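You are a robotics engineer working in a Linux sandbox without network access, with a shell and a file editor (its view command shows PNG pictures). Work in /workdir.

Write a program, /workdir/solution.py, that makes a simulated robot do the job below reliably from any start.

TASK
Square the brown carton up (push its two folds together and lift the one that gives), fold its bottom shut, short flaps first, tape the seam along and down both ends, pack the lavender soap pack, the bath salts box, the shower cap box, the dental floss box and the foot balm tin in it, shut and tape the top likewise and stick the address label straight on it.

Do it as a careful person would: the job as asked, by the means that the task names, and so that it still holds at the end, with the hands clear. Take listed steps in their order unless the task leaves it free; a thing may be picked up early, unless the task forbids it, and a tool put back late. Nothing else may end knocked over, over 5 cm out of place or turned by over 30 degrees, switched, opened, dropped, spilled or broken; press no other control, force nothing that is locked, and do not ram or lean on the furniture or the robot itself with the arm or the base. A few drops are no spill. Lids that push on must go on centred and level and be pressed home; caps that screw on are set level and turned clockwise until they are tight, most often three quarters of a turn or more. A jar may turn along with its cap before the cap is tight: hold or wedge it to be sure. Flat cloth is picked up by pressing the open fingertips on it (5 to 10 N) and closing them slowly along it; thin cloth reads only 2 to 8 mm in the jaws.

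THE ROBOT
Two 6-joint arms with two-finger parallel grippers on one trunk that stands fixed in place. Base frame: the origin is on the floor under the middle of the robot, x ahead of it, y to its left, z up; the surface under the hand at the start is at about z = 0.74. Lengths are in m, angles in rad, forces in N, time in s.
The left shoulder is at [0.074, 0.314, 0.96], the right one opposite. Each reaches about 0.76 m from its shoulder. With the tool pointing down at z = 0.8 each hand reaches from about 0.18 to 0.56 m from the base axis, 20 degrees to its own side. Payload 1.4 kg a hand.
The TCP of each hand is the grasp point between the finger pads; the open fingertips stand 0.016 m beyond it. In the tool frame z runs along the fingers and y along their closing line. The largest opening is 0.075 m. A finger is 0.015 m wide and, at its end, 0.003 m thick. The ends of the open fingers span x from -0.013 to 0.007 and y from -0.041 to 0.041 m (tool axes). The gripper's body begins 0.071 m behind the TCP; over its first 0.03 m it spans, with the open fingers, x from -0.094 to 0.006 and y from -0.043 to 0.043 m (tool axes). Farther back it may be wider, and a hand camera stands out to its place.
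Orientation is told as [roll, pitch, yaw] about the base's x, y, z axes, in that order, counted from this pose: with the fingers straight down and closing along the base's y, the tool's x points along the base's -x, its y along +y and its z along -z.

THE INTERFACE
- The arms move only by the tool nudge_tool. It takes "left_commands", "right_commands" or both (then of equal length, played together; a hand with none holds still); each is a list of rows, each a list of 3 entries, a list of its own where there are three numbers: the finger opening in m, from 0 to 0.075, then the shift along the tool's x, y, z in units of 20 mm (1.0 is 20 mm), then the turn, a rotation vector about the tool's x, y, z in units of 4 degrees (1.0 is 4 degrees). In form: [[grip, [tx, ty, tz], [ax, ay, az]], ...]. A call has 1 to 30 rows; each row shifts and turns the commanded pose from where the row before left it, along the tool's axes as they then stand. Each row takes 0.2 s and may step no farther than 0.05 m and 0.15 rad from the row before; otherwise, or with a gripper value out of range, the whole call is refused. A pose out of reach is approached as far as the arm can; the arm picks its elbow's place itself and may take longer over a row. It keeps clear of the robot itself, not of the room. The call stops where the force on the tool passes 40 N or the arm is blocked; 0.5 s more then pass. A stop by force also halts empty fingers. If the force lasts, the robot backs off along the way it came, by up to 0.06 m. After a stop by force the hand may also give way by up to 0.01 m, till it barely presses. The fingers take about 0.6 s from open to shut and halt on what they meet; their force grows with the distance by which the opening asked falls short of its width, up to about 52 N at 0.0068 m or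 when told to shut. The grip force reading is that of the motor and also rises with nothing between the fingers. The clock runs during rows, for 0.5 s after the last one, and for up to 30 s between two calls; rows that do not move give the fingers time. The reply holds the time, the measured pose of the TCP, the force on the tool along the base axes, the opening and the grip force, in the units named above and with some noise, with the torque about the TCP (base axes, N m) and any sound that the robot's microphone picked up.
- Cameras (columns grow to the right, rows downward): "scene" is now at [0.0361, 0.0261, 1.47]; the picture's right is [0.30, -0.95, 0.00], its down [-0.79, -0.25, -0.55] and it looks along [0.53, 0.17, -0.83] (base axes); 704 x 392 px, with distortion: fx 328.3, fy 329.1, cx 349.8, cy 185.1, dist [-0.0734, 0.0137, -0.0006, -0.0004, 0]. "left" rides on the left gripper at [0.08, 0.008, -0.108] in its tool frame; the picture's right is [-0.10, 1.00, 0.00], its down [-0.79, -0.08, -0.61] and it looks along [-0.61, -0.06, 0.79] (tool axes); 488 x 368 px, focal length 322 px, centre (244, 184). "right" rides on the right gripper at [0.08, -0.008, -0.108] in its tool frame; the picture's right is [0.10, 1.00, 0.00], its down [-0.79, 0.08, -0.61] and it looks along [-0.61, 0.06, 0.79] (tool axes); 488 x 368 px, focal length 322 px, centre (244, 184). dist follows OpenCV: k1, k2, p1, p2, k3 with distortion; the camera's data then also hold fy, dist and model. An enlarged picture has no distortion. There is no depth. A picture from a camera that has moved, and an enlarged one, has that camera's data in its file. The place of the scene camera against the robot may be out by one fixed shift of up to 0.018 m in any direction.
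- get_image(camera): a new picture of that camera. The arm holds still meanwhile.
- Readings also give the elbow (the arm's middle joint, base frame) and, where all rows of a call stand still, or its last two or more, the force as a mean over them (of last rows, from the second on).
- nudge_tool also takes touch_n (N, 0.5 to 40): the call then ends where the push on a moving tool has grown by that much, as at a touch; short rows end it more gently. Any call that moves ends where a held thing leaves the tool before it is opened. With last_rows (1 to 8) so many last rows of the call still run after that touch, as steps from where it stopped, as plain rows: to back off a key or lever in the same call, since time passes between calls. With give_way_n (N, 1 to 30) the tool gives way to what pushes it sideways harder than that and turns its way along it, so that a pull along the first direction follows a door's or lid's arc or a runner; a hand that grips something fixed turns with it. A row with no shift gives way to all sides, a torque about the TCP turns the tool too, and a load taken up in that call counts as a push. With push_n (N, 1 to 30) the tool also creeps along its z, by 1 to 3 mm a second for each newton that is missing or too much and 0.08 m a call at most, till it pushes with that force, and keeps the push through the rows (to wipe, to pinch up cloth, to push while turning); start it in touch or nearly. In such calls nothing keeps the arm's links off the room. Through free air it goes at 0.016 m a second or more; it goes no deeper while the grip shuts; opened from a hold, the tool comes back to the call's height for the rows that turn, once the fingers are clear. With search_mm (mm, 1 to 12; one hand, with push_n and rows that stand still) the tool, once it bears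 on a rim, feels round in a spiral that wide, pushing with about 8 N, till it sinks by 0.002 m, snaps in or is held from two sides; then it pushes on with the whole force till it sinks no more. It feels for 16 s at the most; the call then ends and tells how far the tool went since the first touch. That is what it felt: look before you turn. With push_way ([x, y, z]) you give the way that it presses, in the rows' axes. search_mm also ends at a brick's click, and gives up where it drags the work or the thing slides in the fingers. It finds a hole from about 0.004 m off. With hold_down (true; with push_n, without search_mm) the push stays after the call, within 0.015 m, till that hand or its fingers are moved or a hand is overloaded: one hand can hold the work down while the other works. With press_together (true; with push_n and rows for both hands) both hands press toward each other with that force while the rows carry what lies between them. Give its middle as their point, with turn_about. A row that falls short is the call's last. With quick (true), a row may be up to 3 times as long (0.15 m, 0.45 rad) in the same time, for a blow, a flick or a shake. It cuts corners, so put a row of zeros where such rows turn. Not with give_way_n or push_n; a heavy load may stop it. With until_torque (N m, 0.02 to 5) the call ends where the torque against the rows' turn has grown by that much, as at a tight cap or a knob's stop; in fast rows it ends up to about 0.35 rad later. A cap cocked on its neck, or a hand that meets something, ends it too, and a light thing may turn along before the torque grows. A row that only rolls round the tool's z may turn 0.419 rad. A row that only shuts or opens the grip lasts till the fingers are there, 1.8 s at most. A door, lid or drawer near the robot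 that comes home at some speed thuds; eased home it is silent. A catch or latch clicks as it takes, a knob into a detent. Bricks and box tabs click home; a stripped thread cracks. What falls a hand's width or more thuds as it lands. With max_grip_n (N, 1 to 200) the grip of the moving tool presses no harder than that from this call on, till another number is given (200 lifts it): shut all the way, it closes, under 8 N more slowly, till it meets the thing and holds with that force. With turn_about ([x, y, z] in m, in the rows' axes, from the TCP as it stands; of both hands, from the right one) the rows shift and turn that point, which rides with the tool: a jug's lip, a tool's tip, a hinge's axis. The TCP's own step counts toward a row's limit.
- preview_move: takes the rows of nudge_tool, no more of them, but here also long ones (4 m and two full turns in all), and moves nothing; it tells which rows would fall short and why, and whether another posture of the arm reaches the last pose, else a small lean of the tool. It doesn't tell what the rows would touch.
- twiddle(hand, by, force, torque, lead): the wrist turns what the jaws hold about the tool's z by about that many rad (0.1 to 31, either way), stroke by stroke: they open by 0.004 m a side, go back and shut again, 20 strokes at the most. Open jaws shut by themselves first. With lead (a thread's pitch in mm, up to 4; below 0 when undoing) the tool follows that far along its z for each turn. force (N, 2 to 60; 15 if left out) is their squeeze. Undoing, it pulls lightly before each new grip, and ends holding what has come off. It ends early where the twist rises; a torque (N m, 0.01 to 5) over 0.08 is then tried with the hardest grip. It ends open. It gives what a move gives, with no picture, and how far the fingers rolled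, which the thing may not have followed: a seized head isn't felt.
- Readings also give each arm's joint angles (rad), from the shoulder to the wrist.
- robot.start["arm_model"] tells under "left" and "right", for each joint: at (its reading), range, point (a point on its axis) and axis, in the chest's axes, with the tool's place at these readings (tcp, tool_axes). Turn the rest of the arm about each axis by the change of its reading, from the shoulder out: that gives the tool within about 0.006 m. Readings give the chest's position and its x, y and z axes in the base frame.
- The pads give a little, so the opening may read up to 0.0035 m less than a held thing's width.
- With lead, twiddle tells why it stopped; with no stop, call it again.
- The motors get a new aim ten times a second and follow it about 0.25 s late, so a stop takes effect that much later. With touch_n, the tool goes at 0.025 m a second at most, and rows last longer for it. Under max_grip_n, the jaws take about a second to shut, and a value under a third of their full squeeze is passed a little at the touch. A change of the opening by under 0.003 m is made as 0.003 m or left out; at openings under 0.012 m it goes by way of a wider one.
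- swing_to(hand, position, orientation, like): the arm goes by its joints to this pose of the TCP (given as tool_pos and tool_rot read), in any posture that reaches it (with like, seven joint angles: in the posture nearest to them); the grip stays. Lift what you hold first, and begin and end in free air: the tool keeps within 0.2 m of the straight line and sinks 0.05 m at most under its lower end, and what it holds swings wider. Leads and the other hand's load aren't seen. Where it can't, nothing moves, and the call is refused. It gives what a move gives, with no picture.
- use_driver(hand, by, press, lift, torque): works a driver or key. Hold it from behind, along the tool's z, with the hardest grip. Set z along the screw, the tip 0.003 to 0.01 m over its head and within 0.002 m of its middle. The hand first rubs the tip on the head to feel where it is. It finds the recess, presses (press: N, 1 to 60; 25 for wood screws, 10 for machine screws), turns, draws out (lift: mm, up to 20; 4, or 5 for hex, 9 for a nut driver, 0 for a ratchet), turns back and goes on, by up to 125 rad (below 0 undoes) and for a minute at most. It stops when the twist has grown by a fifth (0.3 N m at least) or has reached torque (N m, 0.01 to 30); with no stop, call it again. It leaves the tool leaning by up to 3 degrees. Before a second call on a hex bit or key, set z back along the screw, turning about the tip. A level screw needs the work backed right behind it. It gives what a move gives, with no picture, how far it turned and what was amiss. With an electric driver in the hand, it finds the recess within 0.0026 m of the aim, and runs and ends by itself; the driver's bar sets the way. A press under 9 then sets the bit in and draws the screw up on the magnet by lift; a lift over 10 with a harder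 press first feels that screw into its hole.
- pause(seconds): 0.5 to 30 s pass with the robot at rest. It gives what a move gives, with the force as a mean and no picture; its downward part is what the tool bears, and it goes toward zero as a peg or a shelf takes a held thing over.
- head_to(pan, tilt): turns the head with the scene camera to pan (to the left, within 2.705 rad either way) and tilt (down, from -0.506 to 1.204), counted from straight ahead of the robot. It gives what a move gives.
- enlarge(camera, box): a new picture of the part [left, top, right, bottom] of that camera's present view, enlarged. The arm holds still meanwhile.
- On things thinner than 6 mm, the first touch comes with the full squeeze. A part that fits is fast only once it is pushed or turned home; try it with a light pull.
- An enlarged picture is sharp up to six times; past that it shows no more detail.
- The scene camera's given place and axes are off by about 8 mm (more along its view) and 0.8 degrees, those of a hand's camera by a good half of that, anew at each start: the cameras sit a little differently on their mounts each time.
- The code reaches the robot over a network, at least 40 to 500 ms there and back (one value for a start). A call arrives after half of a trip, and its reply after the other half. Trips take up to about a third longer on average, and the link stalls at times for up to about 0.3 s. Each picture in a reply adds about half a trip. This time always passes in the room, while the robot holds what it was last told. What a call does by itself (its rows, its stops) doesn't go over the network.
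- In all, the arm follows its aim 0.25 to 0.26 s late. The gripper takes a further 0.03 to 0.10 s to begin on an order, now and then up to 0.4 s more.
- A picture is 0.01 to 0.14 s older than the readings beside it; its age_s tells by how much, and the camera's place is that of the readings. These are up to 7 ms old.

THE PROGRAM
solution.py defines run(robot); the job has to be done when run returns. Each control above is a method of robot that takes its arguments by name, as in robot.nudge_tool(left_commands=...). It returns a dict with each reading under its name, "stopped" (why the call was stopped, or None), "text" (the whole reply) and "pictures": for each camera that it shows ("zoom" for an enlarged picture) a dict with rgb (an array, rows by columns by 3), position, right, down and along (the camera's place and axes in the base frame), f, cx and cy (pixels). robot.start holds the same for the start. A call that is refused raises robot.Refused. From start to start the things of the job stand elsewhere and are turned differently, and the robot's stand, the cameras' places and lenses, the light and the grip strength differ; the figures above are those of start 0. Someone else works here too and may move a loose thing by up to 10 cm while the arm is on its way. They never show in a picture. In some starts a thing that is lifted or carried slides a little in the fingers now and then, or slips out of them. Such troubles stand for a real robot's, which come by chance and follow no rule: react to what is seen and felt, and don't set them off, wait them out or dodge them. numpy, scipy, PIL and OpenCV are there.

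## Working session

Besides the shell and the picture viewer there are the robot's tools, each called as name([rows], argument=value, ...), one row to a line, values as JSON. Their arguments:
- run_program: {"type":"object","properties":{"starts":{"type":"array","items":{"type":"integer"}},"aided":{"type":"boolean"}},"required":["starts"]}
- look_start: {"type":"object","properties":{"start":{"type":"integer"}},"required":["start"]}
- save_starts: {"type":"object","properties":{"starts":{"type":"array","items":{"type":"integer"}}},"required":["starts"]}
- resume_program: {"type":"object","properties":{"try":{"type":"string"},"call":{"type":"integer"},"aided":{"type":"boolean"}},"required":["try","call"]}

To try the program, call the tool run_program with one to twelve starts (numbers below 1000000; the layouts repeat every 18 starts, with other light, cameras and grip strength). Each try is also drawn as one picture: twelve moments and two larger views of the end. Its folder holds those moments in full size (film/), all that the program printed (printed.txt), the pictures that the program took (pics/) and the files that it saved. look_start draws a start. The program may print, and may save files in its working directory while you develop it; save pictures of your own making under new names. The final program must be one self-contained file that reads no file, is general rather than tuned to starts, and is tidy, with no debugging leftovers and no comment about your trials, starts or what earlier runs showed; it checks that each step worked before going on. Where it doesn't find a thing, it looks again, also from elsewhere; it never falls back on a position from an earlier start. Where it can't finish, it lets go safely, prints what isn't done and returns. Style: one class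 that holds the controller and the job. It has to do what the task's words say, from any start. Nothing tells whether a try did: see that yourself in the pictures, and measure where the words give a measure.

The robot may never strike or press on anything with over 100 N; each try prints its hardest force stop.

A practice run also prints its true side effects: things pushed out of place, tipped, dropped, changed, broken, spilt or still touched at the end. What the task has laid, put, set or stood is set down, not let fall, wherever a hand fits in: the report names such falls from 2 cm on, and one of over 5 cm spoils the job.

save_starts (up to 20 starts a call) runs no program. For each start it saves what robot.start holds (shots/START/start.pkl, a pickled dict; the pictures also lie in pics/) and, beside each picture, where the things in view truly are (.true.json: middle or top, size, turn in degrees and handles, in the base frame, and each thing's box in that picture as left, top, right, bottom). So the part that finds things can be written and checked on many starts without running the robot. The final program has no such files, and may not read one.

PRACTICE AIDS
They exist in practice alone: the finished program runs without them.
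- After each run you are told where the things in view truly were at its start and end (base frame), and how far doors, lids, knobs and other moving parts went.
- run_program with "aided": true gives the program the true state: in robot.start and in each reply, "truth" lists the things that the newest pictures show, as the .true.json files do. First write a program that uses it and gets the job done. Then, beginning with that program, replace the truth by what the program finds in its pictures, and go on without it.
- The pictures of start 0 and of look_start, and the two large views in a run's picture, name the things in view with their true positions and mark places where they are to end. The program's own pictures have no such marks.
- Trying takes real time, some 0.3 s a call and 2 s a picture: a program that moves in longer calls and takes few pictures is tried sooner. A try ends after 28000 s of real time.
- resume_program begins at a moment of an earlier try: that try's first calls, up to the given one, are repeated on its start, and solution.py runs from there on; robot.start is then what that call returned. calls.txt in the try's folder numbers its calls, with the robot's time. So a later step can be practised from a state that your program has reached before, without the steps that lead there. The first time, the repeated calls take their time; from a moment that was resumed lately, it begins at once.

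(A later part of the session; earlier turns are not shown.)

```bash
cd /workdir; for r in 101 90 107; do echo == $r; sed -n '/^# 6/,/^# 7/p' runs/125_start$r/log.txt | grep '^!survey' | tail -1 | tr -s ' ' | cut -c1-110; sed -n '/^# 7/,/^# 8/p' runs/125_start$r/log.txt | grep -v '^!ripple\|^seen\|^!cmdgap' | tr -s ' ' | sed 's/, /,/g' | cut -c1-150 | awk '/^!survey/{if(p)next;p=1;print;next}{p=0;print}' | head -24; done
```

```text
== 101
!survey [441, -213, 866] [145, 87] [90, 90, 90, 89, 0, 0, 0, 0] [93] front [488, -152, 866]
# 7 turning the carton over t=891 cpu=111
!end [6] right 0 -1 [ 0.03 49.06 0.35 -0.25 -46.94 0.04 -0.59 -12.77 0.35 -0.01 -59.22]
!hold [ 0.02 0.05 -50.59 50.31 133.15] [11]
~ [0,-1,3,0,1,0]sway l[20,-53,-62]F[0,-2,-13]w38.8 r[-133,-77,94]F[0,0,0]w28.0 C[482,-159,866]y144t90 
!glance right [-3,4,0] [-1,0,0,0] [12,86]
MOVED brown carton [8,-18,-1,-4,0] stand_on_end:2062 turn_over:2123
flap l[22,-49,-62]F[2,1,-12]w38.8 r[-91,-77,96]F[0,-1,0]w0.0 C[492,-176,866]y139t90 
flap l[-520,-411,-133]F[0,0,0]w39.5 r[-134,-77,94]F[0,0,0]w11.9 C[492,-176,866]y139t90 
? step 7 the flap is not between the fingers turn_over:2123 stand_on_end:2070 check_flap:1887
!survey [444,-227,866] [-40,92] [1,0,1,0,90,90,90,90] [94] front [496,-171,866]
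!end [6] right 0 -1 [ 0.03 49.02 0.39 -0.18 -50.43 -0.01 0.49 0.08 0.38 -0.05 117.13]
!hold [ 0.01 0.06 -50.71 55. 137.6 ] [7]
sway l[9,-52,-63]F[0,-2,-12]w38.8 r[-132,-79,94]F[1,0,0]w28.0 C[490,-180,866]y139t90 FTF=-3.7 
!glance right [-2,3,2] [-3,0,0,0] [18,94]
MOVED brown carton [1,-11,0,-2,0] stand_on_end:2062 turn_over:2123
MOVED address label [0,-1,1,1,6] stand_on_end:2064 turn_over:2123
flap l[6,-47,-63]F[1,1,-12]w38.8 r[-87,-81,93]F[1,-1,0]w0.0 C[490,-190,866]y137t90 FTF=-5 
flap l[-566,-370,-133]F[0,0,0]w39.5 r[-134,-78,93]F[0,0,0]w11.9 C[491,-188,866]y139t90 
? step 7 the flap is not between the fingers turn_over:2123 stand_on_end:2070 check_flap:1887
!survey [443,-240,866] [-40,92] [2,0,1,1,90,90,90,90] [94] front [495,-183,866]
!end [6] right 0 -1 [ 0.03 49.06 0.33 -0.23 -61.42 0.01 -0.39 -12.75 0.37 -0.03 -36.71]
!hold [ 0.01 0.06 -50.13 55. 137.92] [1]
sway l[9,-54,-63]F[0,-3,-13]w38.8 r[-132,-76,95]F[0,0,0]w28.0 C[489,-191,866]y139t90 FTF=-3 
!glance right [-2,3,2] [-3,0,0,0] [18,94]
== 90
!survey [471, -79, 866] [146, 87] [90, 80, 90, 92, 0, 0, 0, 0] [95] front [517, -18, 866]
# 7 turning the carton over t=652 cpu=112
!end [6] right 0 -1 [ 0.03 49.43 0.38 -0.25 -45.6 -0.04 -0.24 -18.28 0.43 -0.01 -62.3 ]
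!hold [ 0.06 0.06 -3.35 31.29 87. ] [11]
sway l[51,-55,-57]F[-1,-2,-13]w38.9 r[-131,-76,93]F[1,0,0]w27.9 C[527,-17,866]y146t90 RBF=93.4 
!glance right [0,-1,-1] [-1,0,0,0] [9,86]
MOVED brown carton [2,-4,0,0,2] stand_on_end:2062 turn_over:2123
flap l[55,-53,-57]F[1,0,-12]w38.9 r[-101,-79,100]F[-3,-1,0]w0.0 C[531,-23,866]y144t90 RBF=93.4 
MOVED brown carton [0,-4,0,-1,0] stand_on_end:2067 turn_over:2123
flap l[-464,-287,-133]F[0,0,1]w39.4 r[-136,-77,93]F[0,0,1]w12.1 C[530,-25,866]y144t90 RBF=93.4 
? step 7 the flap is not between the fingers turn_over:2123 stand_on_end:2070 check_flap:1887
!survey [471,-87,866] [-36,93] [-1,0,2,0,90,90,90,90] [95] front [519,-27,866]
!end [5] right 0 -1 [ 0.03 49.55 0.37 -0.24 -45.39 0.04 -0.62 -1.78 0.41 -0.01 -45.39]
!hold [ 0.05 0.05 -32.43 42.47 93.83] [11]
sway l[46,-55,-62]F[-1,-3,-13]w38.9 r[-133,-78,95]F[1,0,1]w28.1 C[528,-27,866]y144t90 FTF=-3.8 RBF=93.4 
!glance right [1,-1,1] [-3,0,0,1] [16,98]
MOVED brown carton [-1,-5,0,0,0] stand_on_end:2062 turn_over:2123
flap l[47,-54,-61]F[1,0,-11]w38.7 r[-100,-78,101]F[-3,0,0]w0.0 C[530,-31,866]y143t90 FTF=-3.1 RBF=93.3 
flap l[-475,-285,-134]F[0,0,0]w39.4 r[-135,-78,95]F[0,-1,1]w12.1 C[529,-32,866]y144t90 RBF=93.3 
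? step 7 the flap is not between the fingers turn_over:2123 stand_on_end:2070 check_flap:1887
!survey [470,-94,866] [-36,93] [-1,0,1,-1,90,90,90,90] [95] front [518,-34,866]
!end [6] right 0 -1 [ 0.03 48.76 0.38 -0.25 -45.89 0. -1. -14.07 0.43 0.01 -62.75]
!hold [ 0.07 0.05 -20.4 36. 119.41] [11]
MOVED brown carton [-1,-5,0,0,0] stand_on_end:2058 turn_over:2123
sway l[67,-50,-59]F[-1,-2,-13]w38.9 r[-133,-80,92]F[0,0,0]w28.1 C[527,-35,866]y144t90 FTF=-3.4 RBF=93.3 
== 107
!survey [436, -113, 866] [153, 87] [90, 93, 90, 93, 0, 0, 0, 0] [94] front [475, -47, 866]
# 7 turning the carton over t=691 cpu=118
!end [6] right 0 -1 [ 0.03 49.06 0.35 -0.21 -61.53 -0. -0.58 -23.02 0.35 -0.12 -75.23]
?said right hand out of reach,approached as far as the arm can: row 30 (row 30: the arm would meet the robot's body travel:973 stand_on_end:2054 turn_
?said right hand out of reach,approached as far as the arm can: row 1 (row 1: the arm would meet the robot's body; travel:973 stand_on_end:2054 turn_o
~ [1,-5,2,6,11,29]?desync right [3,-55,14,56,79,177]
?said right hand out of reach,approached as far as the arm can: row 11 (row 11: the arm would meet the robot's body travel:973 stand_on_end:2054 turn_
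~ [-3,-3,1,4,-3,7]~~ [-3,-3,1,4,-3,7]!hold [ 0.01 0.05 -36.49 27.52 90.98] [12]
sway l[9,-56,-55]F[1,-2,-12]w39.5 r[-130,-73,82]F[1,4,0]w28.0 C[467,-42,866]y153t90 RBF=93 
!glance right [-5,5,1] [0,0,0,0] [11,78]
MOVED brown carton [8,-13,-2,0,0] stand_on_end:2062 turn_over:2123
flap l[20,-54,-54]F[3,1,-10]w39.2 r[-91,-68,89]F[-2,4,1]w0.0 C[477,-54,866]y153t90 FTF=-3.2 RBF=93 RTF=6.3 
MOVED brown carton [-4,-3,-3,1,-1] stand_on_end:2067 turn_over:2123
flap l[-411,-391,-132]F[0,0,1]w39.9 r[-130,-68,86]F[1,5,1]w11.9 C[474,-55,866]y154t90 FTF=-9.9 
? step 7 the flap is not between the fingers turn_over:2123 stand_on_end:2070 check_flap:1887
~ [-17,-2,0,4,-1,-6]?desync right [-83,-23,1,35,-5,-38]
!survey [441,-129,866] [-27,93] [2,0,1,0,90,90,90,90] [92] front [479,-62,866]
!end [6] right 0 -1 [ 0.03 49. 0.36 -0.2 -65.41 0.05 -0.53 -2.4 0.33 -0.1 -59.51]
?said right hand out of reach,approached as far as the arm can: row 29 (row 29: the arm would meet the robot's body travel:973 stand_on_end:2054 turn_
?said right hand out of reach,approached as far as the arm can: row 1 (row 1: the arm would meet the robot's body; travel:973 stand_on_end:2054 turn_o
~ [2,-4,-1,5,4,-6]~~ [2,-4,-1,5,4,-6]!hold [ -0.01 0.06 -40.51 29.8 56.93] [13]
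MOVED brown carton [-3,-8,1,0,0] stand_on_end:2058 turn_over:2123
sway l[-11,-52,-53]F[1,-2,-11]w39.5 r[-136,-85,71]F[-3,1,-3]w28.0 C[470,-63,864]y154t89 FTF=-17.6 
!glance right [1,-1,0] [0,0,0,0] [8,62]
?said right hand out of reach,approached as far as the arm can: row 1 (row 1: the arm would meet the robot's body; stand_on_end:2062 turn_over:2123
```

```bash
cd /workdir && for d in runs/125_start*; do echo -n "${d#runs/125_} "; sed -n '/^# 7/,/^# 8/p' $d/log.txt 2>/dev/null | grep -m4 '^flap\|^!glance\|!glance\|^sway\|^!end' | sed 's/  */ /g; s/, /,/g; s/^.*!glance right/G/' | awk '/^flap/{printf "%s %s %s %s %s",$2,$3,$6,$7,$8} /^G/{printf "%s %s ",$2,$3} /^sway/{printf "S %s ",$2} /^!end/{printf "E%s%s ",$4,$5}'; echo; done | cut -c1-200
```

```text
start101 E0-1 [-3,4,0] [-1,0,0,0] l[22,-49,-62]F[2,1,-12]w38.8 r[-91,-77,96]F[0,-1,0]w0.0   l[-520,-411,-133]F[0,0,0]w39.5 r[-134,-77,94]F[0,0,0]w11.9   
start102 
start103 E0-1 S l[56,-51,-54]F[2,-1,-12]w39.7 [-2,5,-1] [0,0,0,0] l[54,-48,-54]F[2,1,-11]w39.7 r[-92,-74,101]F[-1,-1,1]w2.7   
start104 E0-1 S l[38,-54,-59]F[-2,-2,-13]w39.2 [-3,7,0] [0,0,0,0] l[39,-54,-58]F[-1,0,-13]w39.4 r[-94,-75,103]F[-1,-1,1]w2.5   
start105 E21 S l[-44,49,-57]F[-1,2,-12]w39.0 [1,-1,-1] [0,0,-2,0] l[-44,50,-57]F[0,0,-12]w39.0 r[-91,79,100]F[1,-1,2]w2.7 LBF=94.6 RTF=26 
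start107 E0-1 S l[9,-56,-55]F[1,-2,-12]w39.5 [-5,5,1] [0,0,0,0] l[20,-54,-54]F[3,1,-10]w39.2 r[-91,-68,89]F[-2,4,1]w0.0 RBF=93 RTF=6.3 
start90 E0-1 S l[51,-55,-57]F[-1,-2,-13]w38.9 [0,-1,-1] [-1,0,0,0] l[55,-53,-57]F[1,0,-12]w38.9 r[-101,-79,100]F[-3,-1,0]w0.0   
start91 E0-1 S l[-38,-56,-63]F[0,-2,-13]w39.8 [-3,3,-1] [0,0,0,0] l[-37,-53,-63]F[1,1,-12]w39.8 r[-93,-75,103]F[0,-1,1]w2.5 RBF=93.3 RTF=15.3 
start93 
start94 E0-1 S l[52,-52,-58]F[-1,-2,-13]w39.7 [-4,7,0] [0,0,0,-1] l[52,-52,-57]F[-1,0,-13]w39.7 r[-94,-75,102]F[-1,0,0]w2.4 RTF=15.9  
start97 E0-1 S l[-10,-56,-57]F[-1,-2,-12]w38.9 [-2,1,-1] [-1,0,0,0] l[-9,-55,-57]F[0,0,-11]w38.9 r[-94,-74,103]F[-1,-1,1]w2.6   
start98 E0-1 [0,0,-1] [-2,0,0,0] l[28,-56,-58]F[0,0,-12]w39.7 r[-96,-76,103]F[-2,0,1]w2.7 RBF=95.9 RTF=8.3 l[-444,-387,-135]F[0,0,-1]w40.1 r[-92,-74,103]F[0,-1,2]w2.5 RBF=95.9 RTF=8.4 
```

```bash
cd /workdir && ls && wc -l src/*.py && cat e.py
```

```text
__pycache__
an.py
cal.py
cal10.py
cal2.py
cal5.py
cal6.py
cal7.py
cal8.py
cal9.py
cr1.py
cr2.py
dev.py
dry.py
dryall.sh
e.py
e1.py
e2.py
e_probe.py
e_probe2.py
e_t.py
ed.py
fa1.py
fa2.py
fa3.py
fa4.py
fa5.py
fa6.py
g.py
gl1.py
gl2.py
gl3.py
gl4.py
keep_099.py
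keep_102.py
lay
lg.sh
lib.py
m1.py
m10.py
m11.py
m12.py
m13.py
m14.py
m15.py
m16.py
m17.py
m18.py
m2.py
m3.py
m4.py
m5.py
m6.py
m7.py
m8.py
m9.py
mk.sh
mont.py
ov.py
pf.py
pics
pk1.py
pl.py
plan.py
plot.py
pv.py
rip.py
rl.py
runs
s1.py
s10.py
s2.py
s3.py
s4.py
s5.py
s6.py
s7.py
s8.py
s9.py
savelay.py
shots
show.sh
solution.py
sq.py
src
src_old
start0
t.py
t1.py
t2.py
t3.py
top.py
v
vis.py
   684 src/a_head.py
   301 src/b_motion.py
   188 src/c_finding.py
   246 src/c_vision.py
   270 src/d_square.py
    99 src/e_fold.py
   340 src/e_move.py
   327 src/f_tape.py
   185 src/g_pack.py
    85 src/h_label.py
    51 src/w_job.py
    95 src/x_dev.py
  2871 total
TRIES=7;QUIET=2
def run(robot): s=go(robot)
```

```bash
cd /workdir && cat src/e_move.py
```

```text
    # ---------------------------------------------------------------- moving the carton between both hands

    def is_shut(self):
        return self.flaps[UPPER, ::2].min() > 75

    def hull(self):
        """The block that holds the carton, in the carton's frame."""
        corners = corners_of(carton_panels(self.shear, self.flaps))
        return block(corners.min(0), corners.max(0))

    def standing_room(self, cartons, more=()):
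        """The room that the standing carton and its upper flaps have at some poses."""
        middle, half = block((-0.114, -0.079, -0.126), (0.114, 0.079, 0.05))
        flaps = corners_of(placed(cartons, carton_panels(self.shear, self.flaps)[4:8]))
        return np.minimum(self.berth(cartons @ middle, half, more), self.free_space(flaps) - 0.01)

    def best_place(self, rating, ranges, enough, period):
        """The x, y and yaw at which the carton stands best for a step, as near as can be to where it is."""
        near, now = self.carton, yaw_of(self.carton)

        def anywhere(x, y, yaw, *choice):
            carton = flat_pose(x, y, yaw, near[2, 3])
            away = np.hypot(x - near[0, 3], y - near[1, 3]) + 0.002 * np.abs(yaw - now)
            room = self.standing_room(carton, placed(self.homes['gun'], GUN_BLOCKS))
            return np.minimum(rating(carton, *choice), room) - 0.005 * away[:, 0]

        spot, rate = self.search(anywhere, [(0.28, 0.52), (-0.28, 0.15), (now - period / 2, now + period / 2)] + ranges, enough)
        print('!there', np.round(spot, 3), r1([rate]))
        return spot[:3], rate

    def arrange(self, rating, ranges, enough, period=180):
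        """The best numbers for a step, as rating(carton, *numbers) judges. Where need be, the carton is moved first."""
        for attempt in range(5):
            choice, rate = self.search(lambda *choice: rating(self.carton, *choice), ranges, enough)
            print('!here', np.round(choice, 3), r1([rate]))
            if rate >= enough or self.is_shut() and not self.packed:
                self.demand(rate, 'work on the carton')
                return choice
            spot, better = self.best_place(rating, ranges, enough, period)
            if rate >= max(better - 0.001 - 0.002 * attempt, enough - 0.012):
                return choice
            if self.is_shut():
                self.slide(spot, period, 2 * HINGE[0] + CARD, (0.095, 0.055))
                self.look_over()
            else:
                self.drag(*spot, period)
        raise Trouble('there is no place on the table where the arms can work on the carton')

    def flap_hold(self, wall, along, side, skew):
        return flap_frame(self.shear, wall, self.flaps[UPPER, wall]) @ flap_grip(along, GRIP_DEPTH, side, skew)

    def glance(self, hand):
        """Lines a hand up with the carton by a picture of its own. The correction lasts till the hand travels on."""
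        picture, spread = self.hand_picture(hand), np.r_[POSTURE_ERRORS, np.where(self.flaps[UPPER] < 75, 2, 0.01)]

        def flaps(x):
            return self.flaps + [x[6:], [0] * 4]

        def camera(picture, x):
            return self.camera_of(picture, {hand: self.errors[hand] + np.r_[x[:6], np.zeros(6)]})

        first = np.r_[self.rough_errors([picture], POSTURE_ERRORS), np.zeros(4)]
        x, (share,) = self.fit_outline([picture], lambda x: placed(self.carton, carton_panels(self.shear, flaps(x))),
                                       np.zeros(10), spread, (14, 10, 6, 4, 3), camera, first)
        print('!glance', hand, r1((apply(forward(hand, self.aim[hand] + x[:6]), Z * .04) - apply(self.aimed(hand), Z * .04)) @ self.aimed(hand)[:3, :3]), r1(x[6:], 1), r1([np.linalg.norm(x / spread) / 10, share], 100))
        if share < 0.4:
            self.confirm()
            return
        self.flaps = flaps(x)
        self.read_flaps({**picture, 'pose': camera(picture, x)}, 12)
        self.trim(hand, self.trims[hand] + x[:6])

    def flap_opening(self):
        """How wide the fingers open to take a long flap. Two that are bent in leave little room between them."""
        return 0.04 if self.flaps[UPPER, ::2].sum() < 70 else 0.024

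    def flap_room(self, wall, along, side, skew):
        """How far the open hand stays from the carton on its way to a grip on a flap."""
        balls = hand_balls(self.flap_opening())
        centres = apply(self.flap_hold(wall, along, side, skew) @ off_flap(skew, vec(0, 0.017, 0.034, 0.05)), balls[:, :3])
        return np.min([(block_distance(panel, centres) - balls[:, 3]).min((-1, -2))
                       for panel in carton_panels(self.shear, self.flaps)[:8]], 0)

    def take_flap(self, hand, hold, skew=0):
        """Grips a flap at a hold that is given in the carton's frame."""
        self.travel(hand, self.carton @ hold @ off_flap(skew), self.flap_opening())
        self.glance(hand)
        self.follow(hand, self.carton @ hold @ off_flap(skew, vec(0.047, 0.043, 0.037, 0.029, 0.019, 0.008, 0)))
        self.grip(hand, 0, max_grip_n=200)
        self.check_flap(hand)

    def has_flap(self, hand):
        self.rep('flap',0)
        return 0.001 < self.state[hand + '_grip_width'] < 0.008

    def check_flap(self, hand):
        if not self.has_flap(hand):
            raise Trouble('the flap is not between the fingers')

    def leave_flap(self, hand, skew=0, distance=0.048):
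        self.grip(hand, 0.024)
        self.move(hand, self.aimed(hand) @ off_flap(skew, distance), 0.012)

    def dragging_rates(self, cartons, most):
        """The room that each of the grips for dragging has on a way of the carton, where it is known to have that at most."""
        panels, rates = carton_panels(self.shear, self.flaps)[:8], np.where(most > -0.006, 0.0, -1)
        for (hand, wall), row in zip(DRAGGERS, rates):
            poses, some = cartons @ self.flap_hold(wall, *DRAG_GRIPS.T[..., None]), row == 0
            row[some] = np.minimum(inverse(hand, poses[some])[1].min(-1), 0)
            if (some := row == 0).any():
                others = placed(cartons, panels[4:4 + wall] + panels[5 + wall:])
                row[some] = np.minimum(self.rate(hand, poses[some], (), opening=0.004, other=False, more=others),
                                       self.rate(hand, poses[some, -1:] @ off_flap(DRAG_GRIPS[some, 2:]), (), opening=0.036, other=False))
        return np.minimum(np.minimum(rates, 0.008) - 0.003 * np.abs(DRAG_GRIPS[:, 0]), most)

    def plan_dragging(self, x, y, yaw, period):
        """The first leg and its grip, on the shortest way over some random stops to near a place and turn."""
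        height = self.carton[2, 3]
        goals = vec(x, y, yaw + period * np.arange(60)) + np.linspace(0, (0.03, 0.04, 12), 60) * self.random.normal(size=(60, 3))
        stops = np.vstack([goals, self.random.uniform((0.3, -0.28, 0), (0.54, 0.15, 360), (900, 3))])
        stops = stops[self.standing_room(flat_pose(*stops.T[..., None], height)) > -0.004][:260]
        stops = np.vstack([(*self.carton[:2, 3], yaw_of(self.carton)), stops])
        most = np.array([self.flap_room(wall, *DRAG_GRIPS.T[..., None]) + 0.002 for _, wall in DRAGGERS])
        rates = np.array([self.dragging_rates(flat_pose(*stop, height)[None], most) for stop in stops], np.float32)
        rooms = np.array([np.minimum(one, rates).max((1, 2)) for one in rates])
        legs, grips = wrap(stops - stops[:, None]), {}
        misses = np.hypot(*(stops[:, :2] - (x, y)).T) + 0.002 * np.abs(wrap(stops[:, 2] - yaw, period))

        def way(a, b, count):
            return flat_pose(*(stops[a] + np.linspace(0, legs[a, b], count)).T, height)

        for _ in range(400):
            costs = 1 + np.linalg.norm(legs * (2, 2, 0.002), axis=2) + 300 * np.maximum(0.006 - rooms, 0)
            totals, before = dijkstra(costs, indices=0, return_predecessors=True)
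            path = [1 + (totals + 40 * misses)[1:].argmin()]
            while path[0]:
                path.insert(0, before[path[0]])
            unchecked = [leg for leg in zip(path, path[1:]) if leg not in grips]
            if not unchecked:
                break
            for a, b in unchecked:
                cartons = way(a, b, 8)[1:]
                grips[a, b] = self.dragging_rates(cartons, np.minimum(rates[a], rates[b]))
                rooms[a, b] = min(grips[a, b].max(), self.standing_room(cartons) + 0.008)
        self.demand(rooms[0, path[1]], 'move the carton')
        dragger, grip = divmod(grips[0, path[1]].argmax(), len(DRAG_GRIPS))
        print('!drag', _, r1(rooms[path[:-1], path[1:]]), *DRAGGERS[dragger], np.round(DRAG_GRIPS[grip], 2), *[r1(stops[k] * (1, 1, .001)) for k in path[1:]], r1([misses[path[-1]]]))
        return way(0, path[1], max(14, int(abs(legs[0, path[1], 2]) / 5))), *DRAGGERS[dragger], DRAG_GRIPS[grip]

    def drag(self, *goal):
        """Takes the carton by a long flap and slides it toward a place and turn."""
        cartons, hand, wall, grip = self.plan_dragging(*goal)
        hold = self.flap_hold(wall, *grip)
        self.park(OTHER[hand])
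        self.take_flap(hand, hold, grip[2])
        cartons = pose(np.linspace(place(self.carton - cartons[0]), 0, len(cartons))) @ cartons
        self.follow(hand, raised(cartons, 0.005) @ hold, push=0.5 * self.weight * Z)
        self.carton = cartons[-1]
        self.move(hand, raised(self.carton, -0.001) @ hold)
        self.leave_flap(hand, grip[2])
        self.look_over()

    def berth(self, T, half, more=()):
        """The room that a block has on its way (..., poses, 4, 4), less a margin: to the things and the table's edge."""
        points = rim_of(T, half)
        small = corners_of([part for name in THINGS for part in self.room.get(name, ())] + list(more))
        gap = np.minimum(self.free_space(points), block_distance((T, half), small).min((-1, -2)))
        return np.minimum(gap - 0.012, self.on_table(points).min((-1, -2)) + 0.01)

    def tipped(self, start, way, counts, end_x, end_y, turn):
        """The carton's poses through a quarter turn about its short axis, close over the table."""
        (middle, half), x, y = self.hull(), start[..., 0, 3], start[..., 1, 3]
        keys = [(x, y, 0, 0, 0)] * 2 + [((x + end_x) / 2, (y + end_y) / 2, turn / 2, 45, 0.012), (end_x, end_y, turn, 90, 0)]
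        x, y, yaw, roll, lift = glide(keys, counts)
        carton = flat_pose(x, y, yaw) @ pose(R=start[..., :3, :3]) @ spun(Y, way * roll)
        return raised(carton, TABLE + lift - corners_of([(carton @ middle, half)])[..., 2].min(-1))

    def tipping_rate(self, hand, hold, cartons, skew=0, other=False):
        """The room for a hand that tips the carton. Where given, the other hand's joints count at the start."""
        (middle, half), poses = self.hull(), cartons @ hold
        ends = poses[:, ::4] @ off_flap(skew)
        rooms = [self.rate(hand, poses, (), opening=0.004, other=False, more=placed(cartons, carton_panels(90.0)[:4])),
                 self.rate(hand, ends, (), opening=0.036, other=False),
                 self.berth(cartons[:, 1:] @ middle, half) - 0.005]
        if other is not False:
            rooms.append(self.rate(hand, joined(poses[:, :1], poses[:, :1], ends[:, :1]), (), opening=0.036, other=other))
        return np.min(rooms, 0)

    def upright_rate(self, hand, wall, start, way, mate, along, side, skew, *end):
        """How well a hand takes the carton, which stands on its end, over from its mate's pose and tips it upright."""
        cartons, mates = self.tipped(start, way, (1, 2, 2), *end), mate @ moved(0, 0, vec(0, -0.06, 0))
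        room = self.tipping_rate(hand, self.flap_hold(wall, along, side, skew), cartons, skew, inverse(OTHER[hand], mates)[0])
        room = np.minimum(room, self.flap_room(wall, along, side, skew) + 0.004)
        return np.minimum(room, 0.012) + 0.1 * self.packing_rate(cartons[:, -1:])

    def tip_over(self, hand, hold, way, end):
        """Turns the carton, which a hand holds by a flap, through a quarter turn and sets it down."""
        cartons = self.tipped(self.carton, way, (1, 9, 9), *end)
        self.stands = [cartons[-1], self.carton]
        self.load[hand] = np.r_[self.weight * 0.7 * Z, place(inv(hold))]
        self.follow(hand, raised(cartons, 0.003) @ hold)
        self.load[hand], self.carton = None, cartons[-1]
        self.move(hand, raised(self.carton, -0.001) @ hold, 0.002)
        self.check_flap(hand)

    def press_on(self, hand, hold):
        self.move(hand, hold, 0.008)
        self.follow(hand, [hold] * 3, push=np.outer(vec(0.3, 0.7, 1), -HOLD_DOWN * Z))

    def ease_off(self, hand):
        """Ends a push and draws the fingers off along their own length, so that the card does not come along."""
        hold = self.aimed(hand)
        self.follow(hand, [hold, hold] + list(hold @ moved(0, 0, vec(-0.005, -0.011, -0.018))) + [lifted(hold)])

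    def hold_down(self, hand, mates, push):
        """Presses a hand on the taped top, clear of the other hand's poses and ready to bear that hand's push."""
        top = self.carton @ spun(X, 180) @ moved(0, 0, HINGE[0] + CARD / 2)
        mate, near = inverse(OTHER[hand], mates)[0], apply(inv(top), place(mates[-1]))
        mate[1] += bend_for(OTHER[hand], mate[1], push)

        def rating(x, y, azimuth, tilt, spin):
            hold = pressing(top, x, y, azimuth, tilt, spin)
            room = self.rate(hand, joined(hold, hold, lifted(hold)), push=-HOLD_DOWN * Z - push, opening=HOLD_OPENING,
                             other=mate, more=self.panels()[:4])
            return np.minimum(room, 0.015) - (5e-5 * tilt + 0.02 * np.abs(x - near[0] / 2) + 0.1 * np.abs(y - 0.7 * near[1]))[:, 0]

        choice, rate = self.search(rating, [(-0.08, 0.08), (-0.055, 0.055), (-180, 180), (0, 55), (-180, 180)], 0.005)
        print('!hold', np.round(choice, 2), r1([rate]))
        self.demand(rate + 0.01, 'hold the carton down')
        self.travel(hand, lifted(pressing(top, *choice)), HOLD_OPENING)
        self.press_on(hand, pressing(top, *choice))

    def corner_rate(self, hand, carton, wall, end):
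        """The room for a hand that comes to the end of a lower long flap. The carton's z points down."""
        poses = carton @ moved(end * (1 - wall) * vec(0, 0.045), 0, 0) @ corner_grip(wall, end, 0.03, 50)
        return self.rate(hand, poses, ('table',), other=False, more=[(PLATE[0], PLATE[1] + 0.006)])

    def plan_turning(self):
        """The hand, the wall, the corner and the numbers with which the carton is best stood on an end wall."""
        def best(hand, wall, end, next_wall):
            def rating(height, tilt, *choice):
                hold, way = corner_grip(wall, end, height, tilt), end * (1 - wall)
                cartons = self.tipped(self.carton, way, (1, 2, 2), *choice[:3])
                entry = self.carton @ moved(0.045 * way, 0, 0) @ hold
                return np.min([self.tipping_rate(hand, hold, cartons) + 0.004, self.rate(hand, entry, other=False, more=[(PLATE[0], PLATE[1] + 0.006)]),
                               self.upright_rate(OTHER[hand], next_wall, cartons[:, -1:], way, cartons[:, -1:] @ hold,
                                                 *choice[3:])], 0)

            choice, rate = self.search(rating, [(0.022, 0.033), (46, 58)] + TIPPING_RANGES[3:] + TIPPING_RANGES, 0.004)
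            return rate, hand, wall, end, choice

        options = [best(hand, wall, end, next_wall) for hand in HANDS for wall in (FRONT, BACK) for end in (-1, 1)
                   if self.corner_rate(hand, self.carton, wall, end) > -0.015
                   for next_wall in (FRONT, BACK)]
        return max(options, key=lambda option: option[0], default=[-1, 'left', 0, 0, 0])

    def stand_on_end(self):
        """One hand holds the carton down; the other reaches in at a lower long flap's end, tips it by that and keeps hold."""
        rate, hand, wall, end, choice = self.plan_turning()
        print('!end', r1([rate]), hand, wall, end, np.round(choice, 2))
        self.demand(rate, 'turn the carton over')
        hold, outward = corner_grip(wall, end, *choice[:2]), (self.carton @ wall_frame(90.0, wall))[:3, 0] * end
        gaps, mate = np.linspace(0.045, 0, 10), OTHER[hand]
        entry, pushes = pose(np.outer(gaps, outward)), np.outer(np.clip(1 - gaps / 0.025, 0, 1), -(3.5 + self.failures % 3) * outward)
        self.travel(hand, entry[0] @ self.carton @ hold, 0.028)
        self.hold_down(mate, entry[[0, -1, -1]] @ self.carton @ hold, pushes[-1])
        # A long flap that leans in bars the short one's way. It leans out where the carton is swayed away from it.
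        sway = (self.carton @ wall_frame(90.0, wall))[:3, 1] * (2.2 if self.failures else 1.5)
        self.move(mate, pose(0.003 * sway) @ self.aimed(mate), 0.002, push=sway - HOLD_DOWN * Z)
        self.carton = pose(0.0015 * sway) @ self.carton
        self.rep('sway',0)
        self.glance(hand)
        self.play({hand: self.steps(hand, entry @ self.carton @ hold, push=pushes),
                   mate: self.steps(mate, [self.aimed(mate)] * len(gaps), push=sway - pushes - HOLD_DOWN * Z)})
        self.follow(hand, [self.aimed(hand)] * 2, 0, push=pushes[-1], max_grip_n=200)
        self.play({hand: self.steps(hand, [self.aimed(hand)]), mate: self.steps(mate, [self.aimed(mate)], push=-HOLD_DOWN * Z)})
        if not self.has_flap(hand):
            self.follow(hand, entry[::-1] @ self.aimed(hand), 0.012)
        self.ease_off(mate)
        self.park(mate)
        self.check_flap(hand)
        self.tip_over(hand, hold, end * (1 - wall), choice[2:5])
        return hand

    def stand_upright(self, holder):
        """Takes the carton, which stands on its end, over from the hand that may still hold it, and tips it upright."""
        way = np.sign(self.carton[2, 0])

        def best(hand, wall):
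            choice, rate = self.search(lambda *choice: self.upright_rate(hand, wall, self.carton, way, self.aimed(OTHER[hand]), *choice),
                                       TIPPING_RANGES, 0.004)
            return rate, hand, wall, choice

        for attempt in range(4):
            self.survey([self.scene_picture(place(self.carton), 0.24)], (0.012, 0.012, 0), (1, 1, 5), 0, [[3, 8] * 2, [0] * 4],
                        (30, 20, 12, 6, 3, 3))
            options = [best(hand, wall) for hand in HANDS if hand != holder for wall in (FRONT, BACK)]
            rate, hand, wall, choice = max(options, key=lambda option: option[0])
            print('!upright', r1([rate]), hand, wall, np.round(choice, 2))
            hold = self.flap_hold(wall, *choice[:3])
            with suppress(Trouble):
                self.take_flap(hand, hold, choice[2])
                break
            print('?handover')
            self.leave_flap(hand, choice[2])
            self.park(hand)
        if holder:
            self.leave_flap(holder, 0, 0.07)
            self.park(holder)
        self.check_flap(hand)
        self.tip_over(hand, hold, way, choice[3:])
        self.leave_flap(hand, choice[2])

    def change_ends(self):
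        self.carton, self.shear, self.flaps = self.carton @ spun(Y, 180), 90.0, np.array([[0.0] * 4, [90.0] * 4])

    def can_turn(self):
        """Tells whether the carton could be turned over from where it stands, once its bottom is shut."""
        present = self.carton, self.shear, self.flaps
        self.change_ends()
        rate = self.plan_turning()[0]
        print('!canturn', r1([rate]))
        self.carton, self.shear, self.flaps = present
        return rate > 0.001

    def turn_over(self):
        """Turns the carton onto its taped bottom in two quarter turns, from however it stands by now."""
        if self.is_shut():
            self.change_ends()
        for self.carton in self.stands:
            with suppress(Trouble):
                self.look_over(2, 0)
                break
        holder = self.stand_on_end() if self.carton[2, 2] < -0.5 else None
        if self.carton[2, 2] < 0.5:
            self.stand_upright(holder)
        self.carton = flat_pose(*self.carton[:2, 3], yaw_of(self.carton), TABLE + HINGE[0] + CARD / 2)
        self.look_over(5)
```

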